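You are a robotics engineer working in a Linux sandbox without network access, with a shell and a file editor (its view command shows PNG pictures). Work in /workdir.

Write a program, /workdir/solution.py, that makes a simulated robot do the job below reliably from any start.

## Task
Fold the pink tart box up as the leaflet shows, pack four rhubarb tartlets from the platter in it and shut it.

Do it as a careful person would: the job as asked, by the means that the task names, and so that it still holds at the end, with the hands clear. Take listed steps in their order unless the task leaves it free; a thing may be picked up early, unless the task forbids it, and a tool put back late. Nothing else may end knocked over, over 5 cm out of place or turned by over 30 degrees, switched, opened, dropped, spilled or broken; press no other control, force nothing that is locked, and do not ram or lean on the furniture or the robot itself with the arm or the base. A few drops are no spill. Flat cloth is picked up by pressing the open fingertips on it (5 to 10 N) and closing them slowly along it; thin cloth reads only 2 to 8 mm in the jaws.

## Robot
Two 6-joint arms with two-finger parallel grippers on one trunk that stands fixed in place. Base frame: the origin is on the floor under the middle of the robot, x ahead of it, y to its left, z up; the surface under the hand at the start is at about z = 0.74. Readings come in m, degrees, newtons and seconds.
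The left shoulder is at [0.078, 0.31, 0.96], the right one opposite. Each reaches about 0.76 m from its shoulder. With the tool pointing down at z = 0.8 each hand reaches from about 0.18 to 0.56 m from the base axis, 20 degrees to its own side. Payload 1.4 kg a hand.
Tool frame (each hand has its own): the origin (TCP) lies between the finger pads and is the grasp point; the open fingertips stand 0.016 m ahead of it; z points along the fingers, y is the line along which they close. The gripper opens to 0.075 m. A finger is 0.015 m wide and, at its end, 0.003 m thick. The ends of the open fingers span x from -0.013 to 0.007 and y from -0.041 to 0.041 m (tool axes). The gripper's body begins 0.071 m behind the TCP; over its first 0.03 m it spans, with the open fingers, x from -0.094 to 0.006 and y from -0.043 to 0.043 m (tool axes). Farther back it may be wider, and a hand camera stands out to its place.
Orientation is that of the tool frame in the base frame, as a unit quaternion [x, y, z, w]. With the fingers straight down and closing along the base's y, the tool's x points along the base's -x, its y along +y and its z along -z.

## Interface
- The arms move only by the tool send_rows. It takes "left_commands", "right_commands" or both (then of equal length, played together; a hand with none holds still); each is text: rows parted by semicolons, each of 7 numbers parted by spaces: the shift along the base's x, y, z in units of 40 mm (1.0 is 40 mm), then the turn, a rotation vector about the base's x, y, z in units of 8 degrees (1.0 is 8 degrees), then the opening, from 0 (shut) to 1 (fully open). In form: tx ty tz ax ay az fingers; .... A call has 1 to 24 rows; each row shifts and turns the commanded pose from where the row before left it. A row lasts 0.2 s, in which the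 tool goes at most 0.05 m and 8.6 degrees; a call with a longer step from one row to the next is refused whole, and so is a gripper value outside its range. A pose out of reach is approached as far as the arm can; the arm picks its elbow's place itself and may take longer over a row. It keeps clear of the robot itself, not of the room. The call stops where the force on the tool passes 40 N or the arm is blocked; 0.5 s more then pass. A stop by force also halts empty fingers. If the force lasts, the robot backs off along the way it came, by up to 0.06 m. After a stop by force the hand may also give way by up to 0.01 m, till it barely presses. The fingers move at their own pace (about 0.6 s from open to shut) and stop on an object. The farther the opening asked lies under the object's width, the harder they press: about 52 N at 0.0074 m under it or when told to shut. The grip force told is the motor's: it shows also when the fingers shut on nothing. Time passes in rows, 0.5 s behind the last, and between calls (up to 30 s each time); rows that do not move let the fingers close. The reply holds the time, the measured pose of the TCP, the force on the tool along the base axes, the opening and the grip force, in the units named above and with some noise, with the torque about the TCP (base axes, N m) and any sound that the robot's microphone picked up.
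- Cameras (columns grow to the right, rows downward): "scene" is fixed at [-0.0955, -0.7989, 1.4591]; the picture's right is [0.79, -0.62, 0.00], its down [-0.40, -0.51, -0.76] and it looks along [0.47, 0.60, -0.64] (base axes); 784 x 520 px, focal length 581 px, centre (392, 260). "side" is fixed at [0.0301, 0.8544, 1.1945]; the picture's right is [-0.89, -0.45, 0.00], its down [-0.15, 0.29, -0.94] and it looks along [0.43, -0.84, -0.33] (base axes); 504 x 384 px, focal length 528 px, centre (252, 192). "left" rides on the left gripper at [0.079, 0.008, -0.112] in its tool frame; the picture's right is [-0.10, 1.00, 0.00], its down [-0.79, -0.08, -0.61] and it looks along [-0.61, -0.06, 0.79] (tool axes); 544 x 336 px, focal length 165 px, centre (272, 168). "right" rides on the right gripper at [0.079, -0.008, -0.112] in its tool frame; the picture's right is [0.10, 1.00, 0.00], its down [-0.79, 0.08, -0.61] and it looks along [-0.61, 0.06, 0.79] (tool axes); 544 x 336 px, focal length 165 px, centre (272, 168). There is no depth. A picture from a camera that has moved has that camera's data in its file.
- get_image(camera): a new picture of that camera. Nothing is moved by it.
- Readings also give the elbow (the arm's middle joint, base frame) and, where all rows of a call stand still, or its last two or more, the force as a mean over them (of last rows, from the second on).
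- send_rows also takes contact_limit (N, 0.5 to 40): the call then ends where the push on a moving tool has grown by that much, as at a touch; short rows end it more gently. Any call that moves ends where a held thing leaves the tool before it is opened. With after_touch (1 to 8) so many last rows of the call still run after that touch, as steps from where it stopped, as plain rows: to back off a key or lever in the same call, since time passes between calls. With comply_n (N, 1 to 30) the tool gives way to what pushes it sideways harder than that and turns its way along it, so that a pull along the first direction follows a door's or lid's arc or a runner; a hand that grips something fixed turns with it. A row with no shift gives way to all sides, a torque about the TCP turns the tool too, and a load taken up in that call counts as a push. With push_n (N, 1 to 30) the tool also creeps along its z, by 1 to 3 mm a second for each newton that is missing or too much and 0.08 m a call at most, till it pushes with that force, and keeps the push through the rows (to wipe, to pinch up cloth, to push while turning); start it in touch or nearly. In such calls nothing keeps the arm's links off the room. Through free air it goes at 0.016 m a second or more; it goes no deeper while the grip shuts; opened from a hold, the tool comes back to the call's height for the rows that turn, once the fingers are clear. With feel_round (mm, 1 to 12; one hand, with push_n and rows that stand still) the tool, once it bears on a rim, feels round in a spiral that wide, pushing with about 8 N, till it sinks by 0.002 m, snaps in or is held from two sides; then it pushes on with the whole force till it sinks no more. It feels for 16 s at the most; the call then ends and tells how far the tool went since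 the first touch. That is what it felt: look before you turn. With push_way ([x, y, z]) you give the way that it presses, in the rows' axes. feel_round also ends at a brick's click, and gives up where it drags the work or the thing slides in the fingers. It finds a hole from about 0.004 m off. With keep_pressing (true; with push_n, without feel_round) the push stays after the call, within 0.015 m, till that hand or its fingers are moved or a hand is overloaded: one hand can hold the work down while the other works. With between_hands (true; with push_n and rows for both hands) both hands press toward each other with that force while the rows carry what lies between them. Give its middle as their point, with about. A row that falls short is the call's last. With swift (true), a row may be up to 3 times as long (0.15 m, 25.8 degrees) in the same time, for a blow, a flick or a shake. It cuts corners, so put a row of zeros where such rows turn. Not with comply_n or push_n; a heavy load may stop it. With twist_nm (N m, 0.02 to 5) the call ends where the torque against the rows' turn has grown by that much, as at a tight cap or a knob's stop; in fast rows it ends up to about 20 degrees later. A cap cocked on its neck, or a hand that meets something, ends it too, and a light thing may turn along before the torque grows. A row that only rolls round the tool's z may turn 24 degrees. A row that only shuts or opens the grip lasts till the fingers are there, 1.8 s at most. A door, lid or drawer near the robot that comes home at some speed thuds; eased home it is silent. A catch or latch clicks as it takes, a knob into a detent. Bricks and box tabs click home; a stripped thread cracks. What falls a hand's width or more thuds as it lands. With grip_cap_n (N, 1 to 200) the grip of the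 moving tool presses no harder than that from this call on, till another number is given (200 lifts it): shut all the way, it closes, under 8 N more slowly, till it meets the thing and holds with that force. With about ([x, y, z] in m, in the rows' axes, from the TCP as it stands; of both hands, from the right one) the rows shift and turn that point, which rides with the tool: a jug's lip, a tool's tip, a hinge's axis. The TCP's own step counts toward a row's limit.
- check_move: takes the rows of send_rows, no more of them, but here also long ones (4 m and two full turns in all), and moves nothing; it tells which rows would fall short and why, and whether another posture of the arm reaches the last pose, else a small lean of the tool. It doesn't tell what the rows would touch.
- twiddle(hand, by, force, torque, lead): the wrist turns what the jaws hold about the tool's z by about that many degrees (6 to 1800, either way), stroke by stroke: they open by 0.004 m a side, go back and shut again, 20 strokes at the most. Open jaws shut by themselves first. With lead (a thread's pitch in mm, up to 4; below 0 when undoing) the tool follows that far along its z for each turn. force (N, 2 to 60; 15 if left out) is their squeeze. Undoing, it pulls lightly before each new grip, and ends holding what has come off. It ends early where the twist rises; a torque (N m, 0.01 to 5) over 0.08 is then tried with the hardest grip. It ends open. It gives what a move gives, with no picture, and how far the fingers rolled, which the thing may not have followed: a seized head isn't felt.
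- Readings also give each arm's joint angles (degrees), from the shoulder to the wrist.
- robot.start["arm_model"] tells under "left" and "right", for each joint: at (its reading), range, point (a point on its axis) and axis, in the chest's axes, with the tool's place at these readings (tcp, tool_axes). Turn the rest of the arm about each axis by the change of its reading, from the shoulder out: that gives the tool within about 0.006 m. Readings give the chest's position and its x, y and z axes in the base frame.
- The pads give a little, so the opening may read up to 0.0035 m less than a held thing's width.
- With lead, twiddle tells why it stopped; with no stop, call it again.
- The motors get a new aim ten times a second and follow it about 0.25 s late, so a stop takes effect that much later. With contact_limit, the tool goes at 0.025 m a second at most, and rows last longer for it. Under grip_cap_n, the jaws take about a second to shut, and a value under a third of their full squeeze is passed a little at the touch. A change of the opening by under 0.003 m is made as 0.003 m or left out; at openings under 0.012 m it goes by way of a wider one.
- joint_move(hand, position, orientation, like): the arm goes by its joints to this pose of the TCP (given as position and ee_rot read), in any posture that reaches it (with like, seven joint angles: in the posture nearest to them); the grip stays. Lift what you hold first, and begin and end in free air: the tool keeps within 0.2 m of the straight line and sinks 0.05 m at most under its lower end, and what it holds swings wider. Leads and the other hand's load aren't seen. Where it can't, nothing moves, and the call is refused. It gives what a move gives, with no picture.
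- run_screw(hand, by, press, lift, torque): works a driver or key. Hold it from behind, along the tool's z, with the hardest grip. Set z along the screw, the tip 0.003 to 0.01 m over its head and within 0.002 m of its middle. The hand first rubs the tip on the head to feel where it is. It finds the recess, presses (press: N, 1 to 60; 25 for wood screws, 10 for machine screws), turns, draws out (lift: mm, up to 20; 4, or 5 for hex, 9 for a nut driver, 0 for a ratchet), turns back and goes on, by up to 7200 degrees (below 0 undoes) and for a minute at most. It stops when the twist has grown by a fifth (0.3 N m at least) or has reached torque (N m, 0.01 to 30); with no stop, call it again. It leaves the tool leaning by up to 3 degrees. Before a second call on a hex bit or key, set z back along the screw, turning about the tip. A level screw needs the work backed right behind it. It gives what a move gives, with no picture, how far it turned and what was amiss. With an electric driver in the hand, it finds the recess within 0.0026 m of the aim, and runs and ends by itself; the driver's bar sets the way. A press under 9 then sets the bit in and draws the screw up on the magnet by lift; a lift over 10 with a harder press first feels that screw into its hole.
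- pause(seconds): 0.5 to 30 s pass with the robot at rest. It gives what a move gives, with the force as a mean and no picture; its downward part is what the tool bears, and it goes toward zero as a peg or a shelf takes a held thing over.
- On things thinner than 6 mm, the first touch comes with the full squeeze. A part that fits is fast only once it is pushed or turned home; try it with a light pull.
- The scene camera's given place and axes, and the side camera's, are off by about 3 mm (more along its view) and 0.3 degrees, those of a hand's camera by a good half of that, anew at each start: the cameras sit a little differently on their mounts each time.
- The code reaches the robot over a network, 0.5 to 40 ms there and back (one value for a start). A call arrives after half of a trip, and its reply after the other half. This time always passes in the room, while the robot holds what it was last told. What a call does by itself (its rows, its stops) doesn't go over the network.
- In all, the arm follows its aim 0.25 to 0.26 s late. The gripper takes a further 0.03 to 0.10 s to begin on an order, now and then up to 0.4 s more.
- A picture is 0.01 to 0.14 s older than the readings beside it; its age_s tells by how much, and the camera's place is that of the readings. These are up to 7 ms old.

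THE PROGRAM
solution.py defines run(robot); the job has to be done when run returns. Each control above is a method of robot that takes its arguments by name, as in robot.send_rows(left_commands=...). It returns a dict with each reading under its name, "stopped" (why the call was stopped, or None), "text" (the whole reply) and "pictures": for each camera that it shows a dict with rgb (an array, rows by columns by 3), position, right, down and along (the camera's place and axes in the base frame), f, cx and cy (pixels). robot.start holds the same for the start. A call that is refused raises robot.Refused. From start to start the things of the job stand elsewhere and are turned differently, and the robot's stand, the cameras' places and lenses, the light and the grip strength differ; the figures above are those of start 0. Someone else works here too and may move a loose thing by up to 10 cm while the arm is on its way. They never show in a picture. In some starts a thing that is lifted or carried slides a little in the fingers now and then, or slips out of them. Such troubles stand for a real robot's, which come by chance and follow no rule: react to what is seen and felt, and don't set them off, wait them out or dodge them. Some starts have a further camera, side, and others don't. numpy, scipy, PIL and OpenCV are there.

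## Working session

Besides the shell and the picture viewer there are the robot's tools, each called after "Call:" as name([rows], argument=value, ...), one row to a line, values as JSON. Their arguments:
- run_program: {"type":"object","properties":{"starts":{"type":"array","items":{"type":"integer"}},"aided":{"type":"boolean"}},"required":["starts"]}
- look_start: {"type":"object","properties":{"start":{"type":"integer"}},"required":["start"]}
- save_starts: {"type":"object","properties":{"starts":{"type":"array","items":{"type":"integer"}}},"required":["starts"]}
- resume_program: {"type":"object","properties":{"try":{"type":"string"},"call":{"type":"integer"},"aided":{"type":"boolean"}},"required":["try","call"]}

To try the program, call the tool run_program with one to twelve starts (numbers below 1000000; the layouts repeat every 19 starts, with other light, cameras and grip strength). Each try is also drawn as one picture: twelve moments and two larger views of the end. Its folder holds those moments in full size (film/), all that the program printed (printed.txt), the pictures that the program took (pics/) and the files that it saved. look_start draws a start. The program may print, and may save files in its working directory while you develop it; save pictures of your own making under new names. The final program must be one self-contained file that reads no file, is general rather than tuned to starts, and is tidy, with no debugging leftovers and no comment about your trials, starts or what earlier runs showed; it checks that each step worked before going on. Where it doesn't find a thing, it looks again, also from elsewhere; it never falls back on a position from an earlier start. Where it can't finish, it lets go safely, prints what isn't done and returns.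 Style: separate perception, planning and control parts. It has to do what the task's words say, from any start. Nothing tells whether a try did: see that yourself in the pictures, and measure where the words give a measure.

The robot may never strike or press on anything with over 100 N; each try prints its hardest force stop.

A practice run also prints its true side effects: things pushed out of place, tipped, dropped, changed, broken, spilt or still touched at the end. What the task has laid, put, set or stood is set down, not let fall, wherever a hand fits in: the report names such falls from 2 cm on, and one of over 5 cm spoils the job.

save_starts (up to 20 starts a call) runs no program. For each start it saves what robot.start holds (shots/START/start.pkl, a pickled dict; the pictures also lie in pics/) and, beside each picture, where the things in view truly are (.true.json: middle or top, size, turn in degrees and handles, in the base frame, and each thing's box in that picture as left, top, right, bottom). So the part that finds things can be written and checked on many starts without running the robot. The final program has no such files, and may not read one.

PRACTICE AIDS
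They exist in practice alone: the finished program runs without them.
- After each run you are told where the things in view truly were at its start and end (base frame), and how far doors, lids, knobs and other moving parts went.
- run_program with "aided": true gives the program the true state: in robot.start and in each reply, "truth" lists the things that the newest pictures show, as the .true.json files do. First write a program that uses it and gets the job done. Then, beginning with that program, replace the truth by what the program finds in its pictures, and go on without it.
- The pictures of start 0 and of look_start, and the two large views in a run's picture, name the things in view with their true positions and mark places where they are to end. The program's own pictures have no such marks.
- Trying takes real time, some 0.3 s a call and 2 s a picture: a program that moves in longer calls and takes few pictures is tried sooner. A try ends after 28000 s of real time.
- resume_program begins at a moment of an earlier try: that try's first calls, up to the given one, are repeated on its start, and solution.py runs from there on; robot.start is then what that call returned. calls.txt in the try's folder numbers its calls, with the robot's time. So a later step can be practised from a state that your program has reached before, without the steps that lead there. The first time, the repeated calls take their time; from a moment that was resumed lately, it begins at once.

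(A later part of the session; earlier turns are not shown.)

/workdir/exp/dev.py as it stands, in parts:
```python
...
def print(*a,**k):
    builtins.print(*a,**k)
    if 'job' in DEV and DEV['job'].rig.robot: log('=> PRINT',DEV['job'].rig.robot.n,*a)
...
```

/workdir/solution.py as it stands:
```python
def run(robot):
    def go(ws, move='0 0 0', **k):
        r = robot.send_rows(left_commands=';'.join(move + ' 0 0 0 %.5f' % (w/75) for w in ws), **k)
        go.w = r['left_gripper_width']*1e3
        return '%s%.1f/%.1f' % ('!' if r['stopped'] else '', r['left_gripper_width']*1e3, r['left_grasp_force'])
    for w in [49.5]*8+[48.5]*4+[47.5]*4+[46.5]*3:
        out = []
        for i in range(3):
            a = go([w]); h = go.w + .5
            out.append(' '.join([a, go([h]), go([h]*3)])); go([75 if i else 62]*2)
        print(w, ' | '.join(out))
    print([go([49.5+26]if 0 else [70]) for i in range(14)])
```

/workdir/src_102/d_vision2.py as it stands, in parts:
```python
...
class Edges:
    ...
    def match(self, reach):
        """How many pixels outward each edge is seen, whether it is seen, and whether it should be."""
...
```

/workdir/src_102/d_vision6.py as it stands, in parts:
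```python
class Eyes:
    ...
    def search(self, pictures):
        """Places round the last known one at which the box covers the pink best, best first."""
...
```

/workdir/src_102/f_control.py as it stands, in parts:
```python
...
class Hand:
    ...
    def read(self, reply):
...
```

```bash
cd /workdir && ls runs | tail -30
```

```text
094_start210
094_start211
095_start205
095_start206
095_start212
095_start213
095_start214
095_start217
095_start60
095_start67
096_start67
097_start67
098_start67
099_start67
100_start67
101_start67
102_start206
102_start212
102_start215
102_start216
102_start218
102_start219
102_start41
102_start47
102_start56
102_start58
102_start60
102_start67
103_start47
104_start47
```

```bash
cd /workdir && cat exp/dev.py && cat mk.sh final.sh && cat exp/e40.py
```

```text
import pickle, time, os
np.set_printoptions(precision=4,suppress=True,linewidth=200)
TN={'right side':'near','left side':'far','front wall':'front','wall top':'top','inner wall':'inner','back wall':'back','lid':'lid','lid flap':'flap',
    'right front ear':'near front ear','right back ear':'near back ear','left front ear':'far front ear','left back ear':'far back ear','right lid wing':'near wing','left lid wing':'far wing'}
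SH={'near':'N','far':'F','front':'fr','top':'top','inner':'in','back':'bk','lid':'lid','flap':'flap','near front ear':'NF','near back ear':'NB','far front ear':'FF','far back ear':'FB','near wing':'NW','far wing':'FW'}
def truth_of(r):
    ang={}; box=None
    for t in r.get('truth') or []:
        if t['name'][14:] in TN and 'now' in t: ang[TN[t['name'][14:]]]=t['now']
        if t['name']=='pink tart box': box=[*t['centre'],(t['yaw']%360)-180,t['tilt']]
    return box,ang
def short(ang): return ' '.join(f'{SH[k]}={ang[k]:.0f}' for k in SH if k in ang and abs(ang[k])>0.6)
class Spy:
    def __init__(s,robot,n=0): s._r=robot; s.start=robot.start; s.Refused=robot.Refused; s.n=n; s.last=robot.start; s.t=0
    def __getattr__(s,k):
        f=getattr(s._r,k)
        def g(**kw):
            s.n+=1; r=f(**kw); s.last=r; s.t=r.get('time_s',s.t)
            for t in r.get('truth') or []:
                if t['name'] in('platter','rhubarb tartlet'):
                    old=DEV.setdefault(t['name'],[]); c=np.array(t['centre'])
                    if all(length(c-o)>.012 for o in old) and c[2]<.775: old.append(c); log('   T',s.n,t['name'][:4],I(c*1e3),'tilt',t.get('tilt'))
            for kk,v in r.items():
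                if not kk.startswith(('left_','right_','chest','left joints','right joints')) and kk not in('text','time_s','truth','pictures','taken','stops so far') and not kk.startswith('stopped in') and v and (DEV.get(kk)!=v or not kk.startswith('hardest')) and not DEV.update({kk:v}): log('   !',s.n,kk[:30],str(v).replace('stopped in ','')[:200])
            return r
        return g
def checkpoint(rig,name,extra=None):
    r=rig.robot; rig.robot=None; rep=rig.reply; rig.reply=None
    pickle.dump((r.n,flat((rig,extra),{})),open(name+'.ck','wb')); rig.robot=r; rig.reply=rep
    log('=> CK',name,r.n,round(r.t))
def flat(o,seen):
    if isinstance(o,dict): return {k:flat(v,seen) for k,v in o.items()}
    if type(o) in (list,tuple): return type(o)(flat(v,seen) for v in o)
    if hasattr(o,'__dict__') and type(o).__name__ in globals():
        if id(o) in seen: return {'__ref':id(o)}
        seen[id(o)]=1
        return {'__cls':type(o).__name__,'__id':id(o),'d':flat(o.__dict__,seen)}
    return o
def unflat(o,seen):
    if isinstance(o,dict):
        if '__ref' in o: return seen[o['__ref']]
        if '__cls' in o:
            x=object.__new__(globals()[o['__cls']]); seen[o['__id']]=x; x.__dict__.update(unflat(o['d'],seen)); return x
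        return {k:unflat(v,seen) for k,v in o.items()}
    if type(o) in (list,tuple): return type(o)(unflat(v,seen) for v in o)
    return o
def restore(robot,path):
    n,f=pickle.load(open(path,'rb')); rig,extra=unflat(f,{})
    if robot: rig.robot=Spy(robot,n); rig.reply=robot.start; rig.heard=''
    return rig,extra
_picture=Rig.picture
def snap(rig,name,data=None):
    p=_picture(rig,name); p.widths={s:h.width for s,h in rig.hands.items()}
    if data is None:
        r=rig.robot.last; p.file=f'p{rig.robot.n:04d}_{name}.pk'; p.truth=truth_of(r); DEV['pics'].append(p); del DEV['pics'][:-4]
        pickle.dump((name,r['pictures'][name],p.joints,p.widths,p.truth,flat(rig.tracker,{})),open(p.file,'wb'))
    return p
Rig.picture=snap
_look=Eyes.look; _fit=Eyes.fit
def _fit2(eyes,ps):
    q=_fit(eyes,ps); DEV['fits'].append(q); return q
Eyes.fit=_fit2
def errors(tr,ps):
    b=None; a={}
    for p in ps: b=p.truth[0] or b; a.update(p.truth[1])
    e=np.zeros(3) if not b else np.r_[(np.array(b[:2])-tr['place'][:2])*1e3,b[3]-np.degrees(tr['place'][2])]
    return b,a,e,{k:tr.angles[k]-v for k,v in a.items()}
def _look2(eyes,*names):
    rig=eyes.rig; tr=rig.tracker; DEV['pics']=[]; DEV['fits']=[]
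    try: _look(eyes,*names)
    finally:
        b,a,e,d=errors(tr,DEV['pics'])
        log(rig.robot.n,'LOOK',''.join(n[:2] for n in names),I(np.array(DEV['fits'])*100),'e'+I(e),' '.join(f'{SH[k]}{a[k]:.0f}{v:+.0f}' for k,v in d.items() if abs(v)>3.5), '' if b else short(tr.angles))
        if DEV.get('fix'):
            for k,v in d.items():
                if abs(v)>DEV['fix']: tr.expect_crease(k,a[k],1); log('   FIXED',k)
Eyes.look=_look2
def begin_job(robot):
    DEV['job']=Job(Spy(robot)); return DEV['job']
DEV={'seen':{},'shown':{},'pics':[],'fits':[]}
def log(*a):
    with open('trace.txt','a') as f: builtins.print(*a,file=f)
I=lambda v:','.join(str(round(x)) for x in v)
def changes(rig,key,tol=1.5):
    b,a=truth_of(rig.robot.last); old=DEV[key]; ch={k:v for k,v in a.items() if abs(v-old.get(k,0))>tol}; old.update(ch)
    db='' if not b else I(np.r_[apply(inverse(rig.tracker.box),np.array(b[:3]))[:2]*1e3,b[3]-np.degrees(rig.tracker['place'][2])])+(f' tilt{b[4]}' if b[4]>1 else '')
    return ' '.join([f'b{db}']+[f'{SH[k]}={v:.0f}' for k,v in ch.items()])
import sys
def _traced(name):
    f=getattr(Rig,name)
    def g(rig,h,*a,**k):
        r=f(rig,h,*a,**k); fr=sys._getframe(1)
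        if not isinstance(fr.f_locals.get('self'),Rig):
            B=inverse(rig.tracker.box); T=B@h.pose
            log(rig.robot.n,fr.f_code.co_name[:9],h.side[0],I(apply(T,(-.0035,0,TIP))*1e3),'d'+I((apply(T,TIPS)-apply(B@h.target,TIPS))*1e3),f"w{h.width*1e3:.1f} F{I(rig.reply[h.side+'_ft_force'])} g{rig.reply[h.side+'_grasp_force']:.0f}",changes(rig,'seen'),'FAIL' if r is False and name!='insist' else '')
            if fr.f_code.co_name in DEV.get('film',()): snap(rig,DEV.get('cam') or h.side)
        return r
    setattr(Rig,name,g)
for _n in ('glide','follow','grip','send','settle','insist','anchor'): _traced(_n)
def _told(cls,name):
    f=getattr(cls,name)
    def g(m,*a,**k):
        s=next((x for x in a if isinstance(x,Stroke)),None)
        tag=name+(f" {getattr(s,'name',s.kind)} {s.side[0]}{s.cost:.1f}" if s else '')
        if name in DEV.get('ck',()): DEV['job'].args=a; ck(DEV['job'],name+str(m.rig.robot.n))
        log('==',m.rig.robot.n,tag,I(m.tracker['place']*(1e3,1e3,57.3)))
        try: return f(m,*a,**k)
        finally:
            if name!='hold': log('=>',m.rig.robot.n,tag,changes(m.rig,'shown',2.5))
    setattr(cls,name,g)
for _n in ('move_box','hold'): _told(Moves,_n)
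for _n in ('raise_panel','crease','flatten','fold_ear','lift_front','roll_in','lift_back','raise_back','shut_lid','tuck'): _told(Folds,_n)
_told(Packing,'pack')
def _staged(name):
    f=getattr(Job,name)
    def g(job,*a):
        f(job,*a)
        if not a: ck(job,name)
    setattr(Job,name,g)
STAGES=['survey','fold_sides','fold_ears','fold_front','fold_lid','fold_back','pack','shut']
for _n in STAGES: _staged(_n)
import builtins
def print(*a,**k):
    builtins.print(*a,**k)
    if 'job' in DEV and DEV['job'].rig.robot: log('=> PRINT',DEV['job'].rig.robot.n,*a)
def finish(job,first='survey',last='shut'):
    try:
        for n in STAGES[STAGES.index(first):STAGES.index(last)+1]: getattr(job,n)()
        print('DONE',last)
    except Unfinished as e: print('UNFINISHED',e)
    if last=='shut': job.leave()
def ck(job,name):
    job.planner.random=None; checkpoint(job.rig,name,job); job.planner.random=np.random.default_rng(0)
def back(robot,path):
    rig,job=restore(robot,'/workdir/runs/'+path+'.ck'); job.planner.random=np.random.default_rng(0); DEV['job']=job; return job
#!/bin/sh
cd /workdir; cat src/*.py exp/dev.py exp/$1.py > solution.py; python3 -m py_compile solution.py
#!/bin/sh
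cd /workdir; cat src/*.py | sed -e :a -e '/^\n*$/{$d;N;ba' -e '}' > solution.py; python3 -m py_compile solution.py; wc -l solution.py
def run(robot):
    finish(begin_job(robot))
```

```bash
cd /workdir && grep -E "raise_panel|PRINT" runs/102_start215/trace.txt | head -70; for r in 093 094 095 102; do echo $r; for d in runs/${r}_start*; do [ -f $d/trace.txt ] && echo -n "$(grep -c '^== .*raise_panel' $d/trace.txt) "; done; echo; done
```

```text
== 19 raise_panel near l0.3 449,-153,21
=> 33 raise_panel near l0.3 b19,-3,-3
=> PRINT 33 folding the near panel: the jaws are empty
== 45 raise_panel near r0.7 464,-145,17
=> 57 raise_panel near r0.7 b7,-3,0 N=8
=> PRINT 57 folding the near panel: the jaws are empty
== 69 raise_panel near r0.7 469,-142,17
=> 81 raise_panel near r0.7 b27,-8,-4 N=12
=> PRINT 81 folding the near panel: the jaws are empty
== 95 raise_panel near r0.8 495,-138,12
=> 102 raise_panel near r0.8 b1,-4,0
=> PRINT 102 folding the near panel: the squeeze was stopped
== 116 raise_panel near r1.0 493,-139,12
=> 127 raise_panel near r1.0 b10,-7,-1 N=19
=> PRINT 127 folding the near panel: the jaws are empty
== 162 raise_panel far l0.3 428,-56,26
=> 173 raise_panel far l0.3 b6,-5,0
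=> PRINT 173 folding the far panel: the jaws are empty
== 185 raise_panel far l0.3 426,-57,26
=> 196 raise_panel far l0.3 b5,-4,1
=> PRINT 196 folding the far panel: the jaws are empty
== 208 raise_panel far l0.3 421,-59,27
=> 219 raise_panel far l0.3 b2,-5,1
=> PRINT 219 folding the far panel: the jaws are empty
== 231 raise_panel far l0.1 414,-63,28
=> 243 raise_panel far l0.1 b-16,-1,3 F=9
=> PRINT 243 folding the far panel: the jaws are empty
== 255 raise_panel far l0.1 393,-74,31
=> 269 raise_panel far l0.1 b-18,-2,0 F=32
=> PRINT 269 folding the far panel: the jaws are empty
== 306 raise_panel inner r0.1 392,-85,19
=> 322 raise_panel inner r0.1 b3,-3,0 in=27
== 497 raise_panel near wing r0.1 415,-162,21
=> 513 raise_panel near wing r0.1 b3,-4,0 NW=31
== 524 raise_panel far wing r0.3 422,-155,25
=> 541 raise_panel far wing r0.3 b-1,-1,-6
=> PRINT 541 folding the far wing panel: the jaws are empty
== 555 raise_panel far wing r0.1 413,-155,20
=> 572 raise_panel far wing r0.1 b3,-4,-1 FW=32
== 584 raise_panel flap r0.0 391,-168,16
=> 599 raise_panel flap r0.0 b3,-3,0 flap=31
=> PRINT 784 DONE shut
093
7 7 8 7 7 6 7 9 8 6 7 9 
094

095
6 7 6 8 8 7 6 10 
102
8 6 15 8 7 7 6 6 9 8 6 7 
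```

```bash
cd /workdir && cat runs/104_start47/printed.txt | head -70; cat solution.py | tail -50
```

```text
49.5 !46.9/3.3 47.3/3.4 47.3/3.9 | !49.3/1.7 49.3/1.8 49.3/1.6 | !47.3/2.8 47.3/3.3 47.3/2.7
49.5 !47.3/3.3 47.3/3.0 47.3/2.9 | !49.6/1.7 49.6/1.7 49.6/1.7 | !47.3/2.9 47.3/3.1 47.3/3.3
49.5 !49.0/2.3 49.0/1.8 49.0/2.0 | !48.3/1.8 48.3/2.9 48.3/2.7 | !47.9/2.3 47.9/3.0 47.9/2.6
49.5 !49.0/1.8 49.0/2.1 49.0/2.3 | !49.3/1.7 49.3/1.4 49.3/1.9 | !48.3/2.3 48.3/2.6 48.3/2.3
49.5 !47.9/2.1 47.9/2.4 47.9/2.7 | !47.9/2.4 47.9/2.2 47.9/2.9 | !49.0/2.0 49.0/1.9 49.0/1.6
49.5 !47.6/2.3 47.6/2.5 47.6/2.9 | !48.3/2.6 48.3/2.7 48.3/2.5 | !47.9/2.1 47.9/2.5 47.9/2.5
49.5 !47.6/2.4 47.6/3.7 47.6/3.0 | !48.6/2.3 48.6/2.3 48.6/2.0 | !47.3/3.2 47.3/3.3 47.3/3.1
49.5 !47.3/2.5 47.6/2.9 47.6/3.0 | !48.6/2.0 48.6/2.4 48.6/2.1 | !47.9/2.9 47.9/3.1 47.9/2.8
48.5 !46.2/3.0 46.2/3.6 46.2/3.9 | 48.6/2.5 48.6/1.4 48.6/2.0 | !46.2/3.6 46.2/3.0 46.2/3.8
48.5 !46.6/3.4 46.6/3.3 46.6/3.3 | !47.9/2.3 47.9/2.2 47.9/3.0 | !47.3/2.6 47.3/2.5 47.3/2.6
48.5 !46.6/3.0 46.9/3.2 46.9/3.4 | !46.9/2.5 46.9/3.3 46.9/2.8 | !46.2/2.6 46.2/3.1 46.2/3.2
48.5 !46.6/2.9 46.6/2.7 46.6/2.6 | !47.9/1.9 47.9/2.7 47.9/2.3 | !46.6/3.0 46.6/3.2 46.6/3.0
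47.5 !45.2/3.6 45.2/4.5 45.2/4.3 | !47.6/2.6 47.6/2.1 47.6/2.6 | !46.2/3.0 46.2/2.8 46.2/3.2
47.5 !47.3/2.6 47.6/2.5 47.6/2.3 | !45.9/2.9 46.2/3.3 45.9/3.2 | !47.3/2.2 47.3/2.0 47.3/2.1
47.5 !47.3/2.6 47.3/2.9 47.3/3.3 | !46.2/2.7 46.2/3.3 46.2/2.7 | !47.3/2.4 47.6/2.6 47.3/2.6
47.5 !47.3/2.8 47.6/2.8 47.6/2.8 | !45.9/3.7 45.9/3.5 45.9/3.7 | !45.2/3.8 45.2/4.2 45.2/4.0
46.5 !45.6/3.5 45.6/4.6 45.6/4.3 | !44.5/4.3 44.9/5.0 44.5/4.8 | !44.9/3.9 45.2/4.8 45.2/4.3
46.5 !45.6/3.8 45.6/4.2 45.6/3.7 | !44.5/4.1 44.5/4.3 44.5/5.1 | !44.2/5.4 44.2/5.7 44.2/5.1
46.5 !45.9/3.5 45.9/3.7 45.9/3.9 | !44.2/5.0 44.5/5.3 44.5/5.1 | !44.2/4.9 44.2/5.2 44.2/5.4
['70.0/0.0', '70.0/0.1', '70.0/0.1', '70.0/0.1', '70.0/0.0', '70.0/0.0', '70.0/0.0', '70.0/0.1', '70.0/0.0', '70.0/0.0', '70.0/0.0', '70.0/0.0', '70.0/0.1', '70.0/0.0']
def run(robot):
    def go(ws, move='0 0 0', **k):
        r = robot.send_rows(left_commands=';'.join(move + ' 0 0 0 %.5f' % (w/75) for w in ws), **k)
        go.w = r['left_gripper_width']*1e3
        return '%s%.1f/%.1f' % ('!' if r['stopped'] else '', r['left_gripper_width']*1e3, r['left_grasp_force'])
    for w in [49.5]*8+[48.5]*4+[47.5]*4+[46.5]*3:
        out = []
        for i in range(3):
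            a = go([w]); h = go.w + .5
            out.append(' '.join([a, go([h]), go([h]*3)])); go([75 if i else 62]*2)
        print(w, ' | '.join(out))
    print([go([49.5+26]if 0 else [70]) for i in range(14)])
```

```bash
cd /workdir && sed -n '/^== 19 raise_panel/,/^=> PRINT 127/p' runs/102_start215/trace.txt | grep -v -E "travel|LOOK" | cut -c1-110 | head -80
```

```text
== 19 raise_panel near l0.3 449,-153,21
22 press l -110,21,13 d-2,1,2 w74.9 F-1,-1,1 g0 b1,-5,0 
26 press l -108,22,7 d0,0,0 w74.9 F-2,2,0 g0 b1,-5,0 
27 press l -107,18,4 d0,-2,5 w74.9 F-4,6,4 g0 b1,-5,0 
28 press l -110,24,-3 d-2,6,-7 w74.9 F0,-3,23 g0 b1,-5,0 
29 raise_pan l -110,25,-3 d-3,7,-8 w52.6 F-2,-3,22 g10 b1,-5,0 
30 raise_pan l -100,19,11 d4,-1,-9 w49.5 F-6,-2,25 g0 b1,-5,0 
31 raise_pan l -108,17,22 d2,-3,0 w63.6 F3,-2,5 g0 b1,-5,0 
32 clasp l -113,21,3 d-2,5,-2 w74.9 F0,0,7 g0 b3,-4,0 
33 clasp l -106,37,15 d-4,20,-27 w0.0 F0,0,-2 g44 b19,-3,-3 
=> 33 raise_panel near l0.3 b19,-3,-3
=> PRINT 33 folding the near panel: the jaws are empty
35 let_go l -106,63,72 d0,3,-8 w32.0 F2,-3,0 g0 b19,-3,-3 
== 45 raise_panel near r0.7 464,-145,17
49 press r -110,0,6 d-2,1,-1 w74.9 F0,1,1 g0 b2,-3,0 
50 press r -108,0,5 d0,0,0 w74.9 F-2,-1,1 g0 b2,-3,0 
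51 press r -107,1,1 d1,1,4 w74.9 F0,1,8 g0 b2,-3,0 
52 press r -108,1,0 d-1,1,-1 w74.9 F1,-1,23 g0 b2,-3,0 
53 raise_pan r -108,2,0 d-2,1,-1 w55.4 F-3,0,25 g22 b2,-3,0 
54 raise_pan r -101,3,11 d5,3,-2 w53.4 F-8,-2,26 g12 b2,-3,0 N=32 
55 raise_pan r -108,2,18 d5,2,1 w63.6 F-3,0,6 g0 b2,-3,0 N=10 
56 clasp r -123,-3,2 d-12,-3,1 w74.9 F-2,1,12 g0 b3,-4,0 
57 clasp r -110,-4,30 d-7,-4,-9 w0.0 F-2,-1,-1 g44 b7,-3,0 N=8 
=> 57 raise_panel near r0.7 b7,-3,0 N=8
=> PRINT 57 folding the near panel: the jaws are empty
59 let_go r -109,-4,97 d-2,-1,-3 w32.0 F-1,0,-2 g0 b7,-3,0 
== 69 raise_panel near r0.7 469,-142,17
72 press r -108,-5,7 d-1,-5,-1 w74.9 F0,0,1 g0 b2,-4,1 
73 press r -108,-1,6 d0,0,0 w74.9 F1,-2,2 g0 b2,-4,1 
74 press r -109,0,1 d-1,0,4 w74.9 F-1,0,5 g0 b2,-4,1 
75 press r -110,-1,-1 d-1,-1,-1 w74.9 F0,1,24 g0 b2,-4,1 
76 raise_pan r -110,-2,0 d-1,-2,-1 w52.3 F-3,-1,24 g10 b1,-4,1 N=10 
77 raise_pan r -102,-2,11 d4,-2,-3 w50.7 F-8,-2,25 g1 b1,-4,1 N=41 
78 raise_pan r -110,-1,18 d3,-1,1 w63.6 F-2,-2,6 g0 b1,-4,1 N=15 
79 clasp r -125,1,3 d-13,1,2 w74.5 F-2,-3,13 g0 b2,-5,0 
   ! 80 stopped row 2 (right hand): the force on the tool passed its limit at 40 N (the readings are from afte
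80 clasp r -113,1,4 d0,0,0 w42.9 F0,0,1 g0 b3,-4,0 FAIL
81 check_gri r -109,5,11 d4,3,7 w0.0 F0,0,2 g43 b27,-8,-4 N=12 
=> 81 raise_panel near r0.7 b27,-8,-4 N=12
=> PRINT 81 folding the near panel: the jaws are empty
83 let_go r -112,5,78 d-3,2,-3 w32.0 F0,1,0 g0 b27,-8,-4 
84 withdraw l -32,574,222 d0,0,0 w32.0 F-1,1,0 g0 b27,-8,-4 
85 withdraw r -112,5,78 d0,0,0 w32.0 F0,0,0 g0 b27,-8,-4 
== 95 raise_panel near r0.8 495,-138,12
99 press r -109,30,8 d-2,0,-1 w74.9 F-1,1,1 g0 b4,-4,0 
99 press r -109,30,8 d0,0,0 w74.9 F-1,1,1 g0 b4,-4,0 
100 press r -108,30,1 d0,0,3 w74.9 F1,0,8 g0 b4,-4,0 
101 press r -109,29,-1 d-1,-1,-2 w74.9 F1,0,23 g0 b4,-4,0 
   ! 102 stopped row 6 (right hand): the force on the tool passed its limit at 40 N (the readings are from aft
102 raise_pan r -110,29,1 d0,0,0 w54.2 F-2,-1,5 g4 b1,-4,0 FAIL
=> 102 raise_panel near r0.8 b1,-4,0
=> PRINT 102 folding the near panel: the squeeze was stopped
104 let_go r -115,15,66 d-2,0,-4 w67.5 F0,0,-2 g0 b2,-4,0 N=14 
105 withdraw l -103,571,222 d0,0,0 w32.0 F-1,0,0 g0 b2,-4,0 
106 withdraw r -115,16,66 d0,0,0 w67.5 F0,0,0 g0 b2,-4,0 
== 116 raise_panel near r1.0 493,-139,12
120 press r -108,4,11 d0,-1,1 w74.9 F-3,1,2 g0 b3,-3,0 
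120 press r -108,4,11 d0,0,0 w74.9 F-3,1,2 g0 b3,-3,0 
121 press r -108,5,2 d-1,0,3 w74.9 F1,-3,6 g0 b3,-3,0 
122 press r -109,2,-1 d-1,-3,-3 w74.9 F0,0,22 g0 b3,-4,0 
123 raise_pan r -111,2,-1 d-3,-3,-3 w53.0 F-3,-1,25 g11 b-1,-3,0 
124 raise_pan r -104,1,10 d3,-4,-5 w51.1 F-9,-2,25 g0 b-1,-3,0 N=45 
125 raise_pan r -111,3,19 d3,-2,0 w64.0 F-2,-1,6 g0 b-1,-3,0 N=18 
126 clasp r -118,8,3 d-7,0,-2 w74.5 F-1,0,6 g0 b4,-3,0 
127 clasp r -108,8,33 d-6,0,-9 w0.0 F-2,0,1 g43 b10,-7,-1 
=> 127 raise_panel near r1.0 b10,-7,-1 N=19
=> PRINT 127 folding the near panel: the jaws are empty
```

```bash
cd /workdir && sed -n '/^== 162 raise_panel/,/^=> PRINT 269/p' runs/102_start215/trace.txt | grep -E "raise_pan|clasp|check|!" | cut -c1-110; grep -n "def pinch_pose" -A28 src/e_plan*.py; grep -n "def pinch_step" -A30 src/e_plan*.py; grep -n "def clasp_pose" -A14 src/e_plan*.py; grep -n "def outer_pose" -A10 src/e_plan*.py
```

```text
== 162 raise_panel far l0.3 428,-56,26
169 raise_pan l 104,0,-7 d-5,5,-10 w53.4 F5,-1,22 g13 b4,-4,0 
170 raise_pan l 91,2,4 d-6,7,-15 w49.5 F4,0,25 g0 b4,-4,0 
171 raise_pan l 103,-3,22 d-1,3,-1 w63.6 F-2,0,3 g0 b4,-4,0 
172 clasp l 118,-8,4 d7,1,-1 w74.5 F-1,2,5 g0 b8,-5,0 
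173 clasp l 95,7,14 d-7,15,-27 w0.0 F4,-2,0 g43 b6,-5,0 
=> 173 raise_panel far l0.3 b6,-5,0
== 185 raise_panel far l0.3 426,-57,26
192 raise_pan l 103,2,-5 d-4,4,-8 w52.3 F5,0,23 g9 b4,-4,0 
193 raise_pan l 92,5,4 d-4,10,-16 w49.5 F5,1,25 g0 b4,-4,0 
194 raise_pan l 103,0,21 d0,5,-1 w63.2 F-3,1,6 g0 b4,-4,0 
195 clasp l 119,-8,4 d7,0,0 w74.9 F-1,1,4 g0 b6,-5,1 
196 clasp l 98,2,16 d-4,10,-26 w0.0 F5,-1,-1 g44 b5,-4,1 
=> 196 raise_panel far l0.3 b5,-4,1
== 208 raise_panel far l0.3 421,-59,27
215 raise_pan l 103,1,-5 d-4,5,-8 w52.3 F5,0,22 g8 b3,-4,0 
216 raise_pan l 91,4,3 d-4,9,-16 w49.1 F6,1,23 g0 b3,-4,0 
217 raise_pan l 103,-1,21 d0,4,-1 w63.2 F-1,0,4 g0 b3,-4,0 
218 clasp l 118,-9,4 d7,0,0 w74.9 F-1,1,4 g0 b6,-6,1 
219 clasp l 97,4,17 d-5,12,-25 w0.0 F4,-3,-1 g42 b2,-5,1 
=> 219 raise_panel far l0.3 b2,-5,1
== 231 raise_panel far l0.1 414,-63,28
239 raise_pan l 104,20,-6 d-3,2,-8 w52.6 F5,0,24 g10 b2,-1,0 
240 raise_pan l 93,24,5 d-4,5,-13 w49.5 F5,1,26 g0 b2,-1,0 F=11 
241 raise_pan l 104,21,20 d-1,1,-1 w63.6 F0,-2,5 g0 b2,-1,0 
242 clasp l 118,16,3 d6,-2,0 w74.9 F-1,1,4 g0 b4,-1,1 
243 clasp l 98,25,19 d-4,8,-21 w0.0 F5,-3,-1 g44 b-16,-1,3 F=9 
=> 243 raise_panel far l0.1 b-16,-1,3 F=9
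== 255 raise_panel far l0.1 393,-74,31
264 raise_pan l 105,22,-5 d-3,3,-6 w51.5 F2,2,23 g4 b3,-2,-1 
265 raise_pan l 95,24,6 d-2,4,-12 w49.9 F4,2,25 g0 b3,-2,-1 F=41 
266 raise_pan l 105,21,20 d0,1,-1 w62.8 F1,-1,5 g0 b3,-2,-1 F=16 
267 clasp l 116,19,2 d5,1,-1 w74.9 F-2,2,5 g0 b3,-3,0 
268 clasp l 101,19,34 d-1,1,-6 w6.6 F3,-2,1 g18 b1,-2,-1 F=68 
269 check_gri l 101,19,34 d-1,1,-6 w0.0 F0,0,0 g39 b-18,-2,0 F=32 
=> 269 raise_panel far l0.1 b-18,-2,0 F=32
src/e_plan2.py:23:def pinch_pose(stroke, tilt, width, inset):
src/e_plan2.py-24-    """The inner fingertip stands on the card, `inset` inside a panel's hinge."""
src/e_plan2.py-25-    panel = stroke.panel
src/e_plan2.py-26-    return tool_at(turn_deg(panel.axis, tilt) @ stroke.rotation,
src/e_plan2.py-27-                   stroke.hinge - inset * panel.outward + CARD / 2 * Z,
src/e_plan2.py-28-                   fingertip(stroke.rotation, width, -panel.outward))
src/e_plan2.py-29-
src/e_plan2.py-30-
src/e_plan2.py-31-def outer_pose(stroke, tilt, width, out, up=-CARD / 2):
src/e_plan2.py-32-    """The outer fingertip is `out` beyond a panel's hinge and `up` above it."""
src/e_plan2.py-33-    panel = stroke.panel
src/e_plan2.py-34-    return tool_at(turn_deg(panel.axis, tilt) @ stroke.rotation,
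src/e_plan2.py-35-                   stroke.hinge + out * panel.outward + up * Z,
src/e_plan2.py-36-                   fingertip(stroke.rotation, width, panel.outward))
src/e_plan2.py-37-
src/e_plan2.py-38-
src/e_plan2.py-39-def span_poses(stroke, tips):
src/e_plan2.py-40-    """Tool poses and openings for pairs of inner and outer fingertip places (out, up)."""
src/e_plan2.py-41-    inner, outer = np.swapaxes(tips, 0, 1)
src/e_plan2.py-42-    out, up = (outer - inner).T
src/e_plan2.py-43-    widths, tilts = np.hypot(out, up), np.degrees(np.arctan2(up, out))
src/e_plan2.py-44-    return np.array([outer_pose(stroke, *row) for row in np.c_[tilts, widths, outer]]), widths
src/e_plan2.py-45-
src/e_plan2.py-46-
src/e_plan2.py-47-def on_face(degrees, radius):
src/e_plan2.py-48-    """A point (out from the hinge, up) on the outer face of a panel."""
src/e_plan2.py-49-    return (radius * heading(degrees) + CARD / 2 * heading(degrees - 90))[:2]
src/e_plan2.py-50-
src/e_plan2.py-51-
src/e_plan2.py:68:def pinch_step(angles, name):
src/e_plan2.py-69-    """Pinch a flat panel up and clasp it. Less tilt has to do while no wall stands to slide the box by."""
src/e_plan2.py-70-    strokes = []
src/e_plan2.py-71-    for less in (0,) if has_handle(angles) else (0, 7, 13):
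src/e_plan2.py-72-        for stroke in hinge_grips(name):
src/e_plan2.py-73-            stroke.tilt, stroke.cost = (48 if name == "inner" else 36) - less, stroke.cost + less / 10
src/e_plan2.py-74-            down = outer_pose(stroke, -4, FULL_OPEN, stroke.panel.depth + 0.009)
src/e_plan2.py-75-            strokes.append(stroke.through(
src/e_plan2.py-76-                [shifted(down, 0.07 * Z), down, outer_pose(stroke, 0, 0.04, stroke.panel.depth),
src/e_plan2.py-77-                 pinch_pose(stroke, stroke.tilt, 0.05, 0), face_pose(stroke, 90)],
src/e_plan2.py-78-                [FULL_OPEN, FULL_OPEN, 0.04, 0.06, 0.03], [0, PINCH_PUSH, PINCH_PUSH, PINCH_PUSH, 0]))
src/e_plan2.py-79-    return Step(angles, strokes)
src/e_plan2.py-80-
src/e_plan2.py-81-
src/e_plan2.py-82-def crease_step(angles, name, degrees):
src/e_plan2.py-83-    """Clasp a raised panel and bend it past upright."""
src/e_plan2.py-84-    strokes = hinge_grips(name)
src/e_plan2.py-85-    for stroke in strokes:
src/e_plan2.py-86-        stroke.degrees, stroke.back = degrees, max(82, rest_angle(degrees) + 4)
src/e_plan2.py-87-        down, back = clasp_pose(stroke, 35)[0], face_pose(stroke, stroke.back)
src/e_plan2.py-88-        stroke.through([shifted(down, 0.07 * Z), down, face_pose(stroke, degrees), back, backed(back, 0.06)],
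src/e_plan2.py-89-                       [FULL_OPEN, FULL_OPEN, 0, 0.03, 0.03])
src/e_plan2.py-90-    return Step(angles, strokes)
src/e_plan2.py-91-
src/e_plan2.py-92-
src/e_plan2.py-93-def flatten_step(angles, name, degrees):
src/e_plan2.py-94-    """One fingertip holds the card down while the other lays a standing panel over on it."""
src/e_plan2.py-95-    strokes = hinge_grips(name)
src/e_plan2.py-96-    depth = PANELS[name].depth
src/e_plan2.py-97-    inner = np.array([-depth - 0.004, CARD / 2])
src/e_plan2.py-98-    outers = [inner + FULL_OPEN * heading(tilt)[:2] for tilt in (4, 12)]
src/e_plan2.py:52:def clasp_pose(stroke, degrees, bite=BITE, tilt=0.0):
src/e_plan2.py-53-    """Tool pose and opening with a raised panel's rim `bite` up the outer finger and the
src/e_plan2.py-54-    inner fingertip on its face."""
src/e_plan2.py-55-    panel, slant = stroke.panel, np.radians(degrees - tilt)
src/e_plan2.py-56-    rim = apply(about(stroke.hinge, panel.axis, degrees),
src/e_plan2.py-57-                stroke.hinge + panel.depth * panel.outward - CARD / 2 * Z)
src/e_plan2.py-58-    width = (bite * np.cos(slant) + CARD) / np.sin(slant)
src/e_plan2.py-59-    on_tool = fingertip(stroke.rotation, width, panel.outward) - bite * Z
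src/e_plan2.py-60-    return tool_at(turn_deg(panel.axis, tilt) @ stroke.rotation, rim, on_tool), width
src/e_plan2.py-61-
src/e_plan2.py-62-
src/e_plan2.py-63-def face_pose(stroke, degrees):
src/e_plan2.py-64-    """The jaws hold a panel flat between them."""
src/e_plan2.py-65-    return clasp_pose(stroke, degrees, BITE, degrees - 90)[0]
src/e_plan2.py-66-
src/e_plan2.py:31:def outer_pose(stroke, tilt, width, out, up=-CARD / 2):
src/e_plan2.py-32-    """The outer fingertip is `out` beyond a panel's hinge and `up` above it."""
src/e_plan2.py-33-    panel = stroke.panel
src/e_plan2.py-34-    return tool_at(turn_deg(panel.axis, tilt) @ stroke.rotation,
src/e_plan2.py-35-                   stroke.hinge + out * panel.outward + up * Z,
src/e_plan2.py-36-                   fingertip(stroke.rotation, width, panel.outward))
src/e_plan2.py-37-
src/e_plan2.py-38-
src/e_plan2.py-39-def span_poses(stroke, tips):
src/e_plan2.py-40-    """Tool poses and openings for pairs of inner and outer fingertip places (out, up)."""
src/e_plan2.py-41-    inner, outer = np.swapaxes(tips, 0, 1)
```

```bash
cd /workdir && cat > t73.py <<'EOF'
import re,glob,sys,numpy as np
rows=[]
for f in sorted(glob.glob('runs/09[35]_*/trace.txt')+glob.glob('runs/1*_*/trace.txt')):
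    L=open(f).read().split('\n')
    for i,l in enumerate(L):
        m=re.match(r'== (\d+) raise_panel (.*) ([lr])([\d.]+) (.*)',l)
        if not m: continue
        blk=[]; j=i+1
        while j<len(L) and not L[j].startswith('=>'): blk.append(L[j]); j+=1
        fail=j+1<len(L) and L[j+1].startswith('=> PRINT')
        rp=[b for b in blk if ' raise_pan ' in b]
        key={'near':'N','far':'F','inner':'in','near wing':'NW','far wing':'FW','flap':'flap'}[m[2]]
        def P(b):
            x=re.search(r' d(-?\d+),(-?\d+),(-?\d+) w([\d.]+) F(-?\d+),(-?\d+),(-?\d+) g(\d+)',b); a=re.search(r' '+key+r'=(-?\d+)',b)
            return [float(v) for v in x.groups()]+[float(a[1]) if a else np.nan]
        p=[P(b) for b in rp[:3]]
        while len(p)<3: p.append([np.nan]*9)
        rows.append((f[5:].split('/')[0],int(m[1]),key,m[3],float(m[4]),fail,p))
if __name__=='__main__':
    for key in ('N','F','in','NW','FW','flap'):
        for h in 'lr':
            R=[r for r in rows if r[2]==key and r[3]==h]
            if R: print(key,h,len(R),'fail',sum(r[5] for r in R))
    for key in sys.argv[1:]:
        for r in sorted([r for r in rows if r[2] in key.split(',')],key=lambda r:r[6][0][7]):
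            p=r[6]; print(r[0][:3]+r[0][9:],r[1],r[2],r[3],r[4],'FAIL' if r[5] else 'ok  ','dz%.0f w%.1f g%.0f | w%.1f g%.0f a%.0f | %.0f'%(p[0][2],p[0][3],p[0][7],p[1][3],p[1][7],p[1][8],p[2][8]))
EOF
python3 t73.py N,F
```

```text
N l 4 fail 3
N r 40 fail 11
F l 8 fail 6
F r 38 fail 10
in l 9 fail 0
in r 31 fail 8
NW r 36 fail 4
FW r 38 fail 6
flap r 35 fail 6
09374 83 N r 0.1 FAIL dz0 w60.8 g0 | wnan gnan anan | nan
095206 61 N r 0.1 FAIL dz0 w51.4 g1 | wnan gnan anan | nan
09567 87 F r 0.0 FAIL dz0 w54.6 g1 | wnan gnan anan | nan
09358 20 F r 0.0 FAIL dz0 w54.5 g2 | wnan gnan anan | nan
095213 46 N r 0.0 FAIL dz0 w61.0 g2 | wnan gnan anan | nan
102218 47 F r 0.0 FAIL dz0 w60.3 g2 | wnan gnan anan | nan
09347 19 N r 0.0 FAIL dz0 w51.3 g3 | wnan gnan anan | nan
095214 22 F r 0.0 FAIL dz-2 w52.5 g4 | w50.1 g0 a2 | nan
102215 95 N r 0.8 FAIL dz0 w54.2 g4 | wnan gnan anan | nan
102215 255 F l 0.1 FAIL dz-6 w51.5 g4 | w49.9 g0 a41 | 16
10258 47 F r 0.1 FAIL dz0 w51.5 g5 | wnan gnan anan | nan
09374 45 F r 0.0 ok   dz-2 w52.0 g6 | w50.4 g0 a49 | 20
095213 20 N r 0.0 FAIL dz-1 w51.6 g6 | w49.0 g0 a7 | nan
09357 19 N r 0.0 ok   dz-1 w52.7 g8 | w50.7 g0 a40 | 15
102215 208 F l 0.3 FAIL dz-8 w52.3 g8 | w49.1 g0 anan | nan
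102215 185 F l 0.3 FAIL dz-8 w52.3 g9 | w49.5 g0 anan | nan
10241 48 F r 0.3 ok   dz-6 w52.5 g9 | w50.4 g0 a41 | 15
09360 49 F r 0.3 ok   dz-6 w52.8 g10 | w50.8 g0 a41 | 15
095213 66 N r 0.1 ok   dz-1 w52.3 g10 | w50.2 g0 a49 | 20
095213 105 F r 0.0 ok   dz-5 w50.4 g10 | w50.6 g0 a11 | nan
102215 19 N l 0.3 FAIL dz-8 w52.6 g10 | w49.5 g0 anan | nan
102215 69 N r 0.7 FAIL dz-1 w52.3 g10 | w50.7 g1 a41 | 15
102215 231 F l 0.1 FAIL dz-8 w52.6 g10 | w49.5 g0 a11 | nan
10258 20 F r 0.0 FAIL dz-3 w49.8 g10 | w52.1 g0 a3 | nan
10260 50 F r 0.1 ok   dz-4 w53.2 g10 | w51.3 g0 a41 | 15
09367 62 F r 0.0 FAIL dz-3 w50.2 g11 | w50.4 g0 a11 | nan
095214 46 F r 0.1 ok   dz-3 w53.1 g11 | w51.0 g2 a39 | 14
09567 20 N r 0.1 FAIL dz-2 w52.8 g11 | w51.0 g0 a39 | 14
09567 107 F r 0.1 ok   dz-3 w53.3 g11 | w51.0 g0 a42 | 16
102215 116 N r 1.0 FAIL dz-3 w53.0 g11 | w51.1 g0 a45 | 18
102218 67 F r 0.1 ok   dz-3 w52.7 g11 | w50.6 g0 a42 | 16
09357 49 F r 0.1 ok   dz-6 w53.0 g12 | w51.0 g1 a41 | 15
09364 79 F r 0.0 ok   dz-3 w53.1 g12 | w51.0 g2 a41 | 15
09367 86 F r 0.1 ok   dz-3 w53.6 g12 | w51.0 g0 a49 | 20
09374 22 F r 0.0 FAIL dz-3 w52.8 g12 | w49.2 g0 a14 | nan
095212 52 F r 0.1 ok   dz-5 w52.5 g12 | w50.6 g0 a41 | 15
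102212 51 F r 0.1 ok   dz-4 w53.1 g12 | w51.0 g0 a41 | 15
10256 59 F r 0.0 ok   dz-2 w53.0 g12 | w51.0 g2 a40 | 15
09364 19 N l 0.3 FAIL dz-9 w54.0 g13 | w49.8 g0 a10 | nan
09374 104 N r 0.1 ok   dz-1 w53.6 g13 | w51.2 g1 a40 | 15
09567 42 N r 0.3 FAIL dz-3 w53.3 g13 | w50.4 g0 a51 | 21
102215 162 F l 0.3 FAIL dz-10 w53.4 g13 | w49.5 g0 anan | nan
102216 19 N l 0.3 FAIL dz-9 w54.1 g13 | w50.0 g0 a8 | nan
10256 20 N r 0.1 ok   dz-1 w53.5 g13 | w51.5 g2 a40 | 14
09364 43 N r 0.8 ok   dz-3 w53.4 g14 | w51.6 g4 a40 | 15
09367 20 N r 0.1 ok   dz-2 w53.3 g14 | w51.2 g2 a40 | 15
095205 21 F r 0.0 ok   dz-3 w53.6 g14 | w51.5 g2 a41 | 16
09560 49 F r 0.3 ok   dz-6 w53.0 g14 | w51.0 g2 a42 | 16
102206 42 F l 0.1 FAIL dz-10 w53.3 g14 | w51.1 g2 a39 | 14
102212 20 N r 0.1 ok   dz-2 w53.8 g14 | w51.7 g2 a39 | 14
102216 42 N r 0.8 ok   dz-3 w54.1 g14 | w52.4 g5 a38 | 13
09358 78 N r 0.1 ok   dz-3 w53.4 g15 | w51.3 g4 a40 | 15
09363 58 F l 0.3 ok   dz-8 w53.5 g15 | w51.3 g3 a40 | 15
10241 20 N r 0.1 ok   dz-2 w53.3 g15 | w51.5 g4 a39 | 14
10267 20 N r 0.1 ok   dz-1 w53.3 g15 | w51.2 g3 a40 | 14
09356 20 N r 0.1 ok   dz-1 w54.3 g16 | w51.9 g3 a40 | 15
09356 59 F r 0.0 ok   dz-1 w54.3 g16 | w52.1 g3 a41 | 15
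09360 20 N r 0.1 ok   dz-1 w54.1 g16 | w51.9 g4 a39 | 14
09371 47 N r 0.3 ok   dz-4 w54.1 g16 | w51.7 g4 a40 | 15
095205 59 N r 0.1 ok   dz-2 w54.0 g16 | w49.7 g0 a12 | nan
095212 20 N r 0.1 ok   dz-2 w54.2 g16 | w52.1 g4 a39 | 14
09560 20 N r 0.1 ok   dz-1 w53.9 g16 | w49.5 g0 a13 | nan
102206 64 F l 0.1 ok   dz-13 w54.0 g16 | w51.1 g0 a50 | 20
102219 58 F r 0.0 ok   dz-3 w53.5 g16 | w51.2 g2 a42 | 16
10247 49 F r 0.0 ok   dz-2 w54.4 g16 | w52.0 g4 a41 | 15
10260 20 N r 0.1 ok   dz-2 w54.3 g16 | w52.1 g4 a39 | 14
09347 39 N r 0.1 ok   dz-2 w54.4 g17 | w52.0 g4 a40 | 15
09349 20 N r 0.0 ok   dz-2 w54.2 g17 | w52.0 g5 a40 | 14
09363 19 N l 0.3 ok   dz-8 w54.5 g17 | w52.4 g6 a37 | 13
095206 82 N r 0.1 ok   dz-1 w54.0 g17 | w51.8 g3 a42 | 16
095217 19 N r 0.1 ok   dz-1 w54.4 g17 | w52.0 g3 a42 | 16
102219 19 N r 0.1 ok   dz-2 w54.0 g17 | w51.8 g4 a40 | 15
095206 22 F r 0.1 ok   dz-4 w54.4 g18 | w51.8 g2 a42 | 16
095214 91 N r 0.0 ok   dz-1 w55.2 g19 | w52.5 g6 a42 | 16
09369 20 N r 0.1 ok   dz-2 w54.3 g20 | w51.9 g7 a41 | 15
09369 58 F r 0.0 ok   dz-5 w54.7 g20 | w51.9 g6 a43 | 16
09371 20 F r 0.0 ok   dz-4 w54.5 g21 | w52.2 g9 a40 | 15
09347 66 F r 0.0 ok   dz-6 w54.4 g22 | w52.0 g7 a42 | 16
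09358 41 F r 0.0 ok   dz-2 w55.1 g22 | w52.4 g7 a43 | 16
102215 45 N r 0.7 FAIL dz-1 w55.4 g22 | w53.4 g12 a32 | 10
095217 55 F r 0.0 ok   dz-1 w55.2 g23 | w52.8 g8 a42 | 16
102206 22 F r 0.1 FAIL dznan wnan gnan | wnan gnan anan | nan
10258 68 F r 0.3 FAIL dz-4 w54.3 g17 | w51.9 g2 a47 | 19
102218 19 N r 0.0 ok   dz-1 w55.0 g22 | w52.4 g8 a41 | 15
10247 19 N r 0.0 ok   dz-1 w55.1 g22 | w52.7 g7 a41 | 15
10258 125 N r 0.1 ok   dz0 w55.5 g22 | w51.9 g2 a41 | 16
102206 106 N r 0.1 ok   dz-1 w54.8 g23 | w52.2 g8 a41 | 15
09349 47 F r 0.0 ok   dz-6 w55.6 g24 | w51.8 g5 a41 | 15
102216 80 F r 0.1 ok   dz-3 w55.8 g25 | w51.7 g5 a42 | 16
10267 57 F r 0.0 ok   dz-3 w55.4 g25 | w51.5 g4 a42 | 16
```

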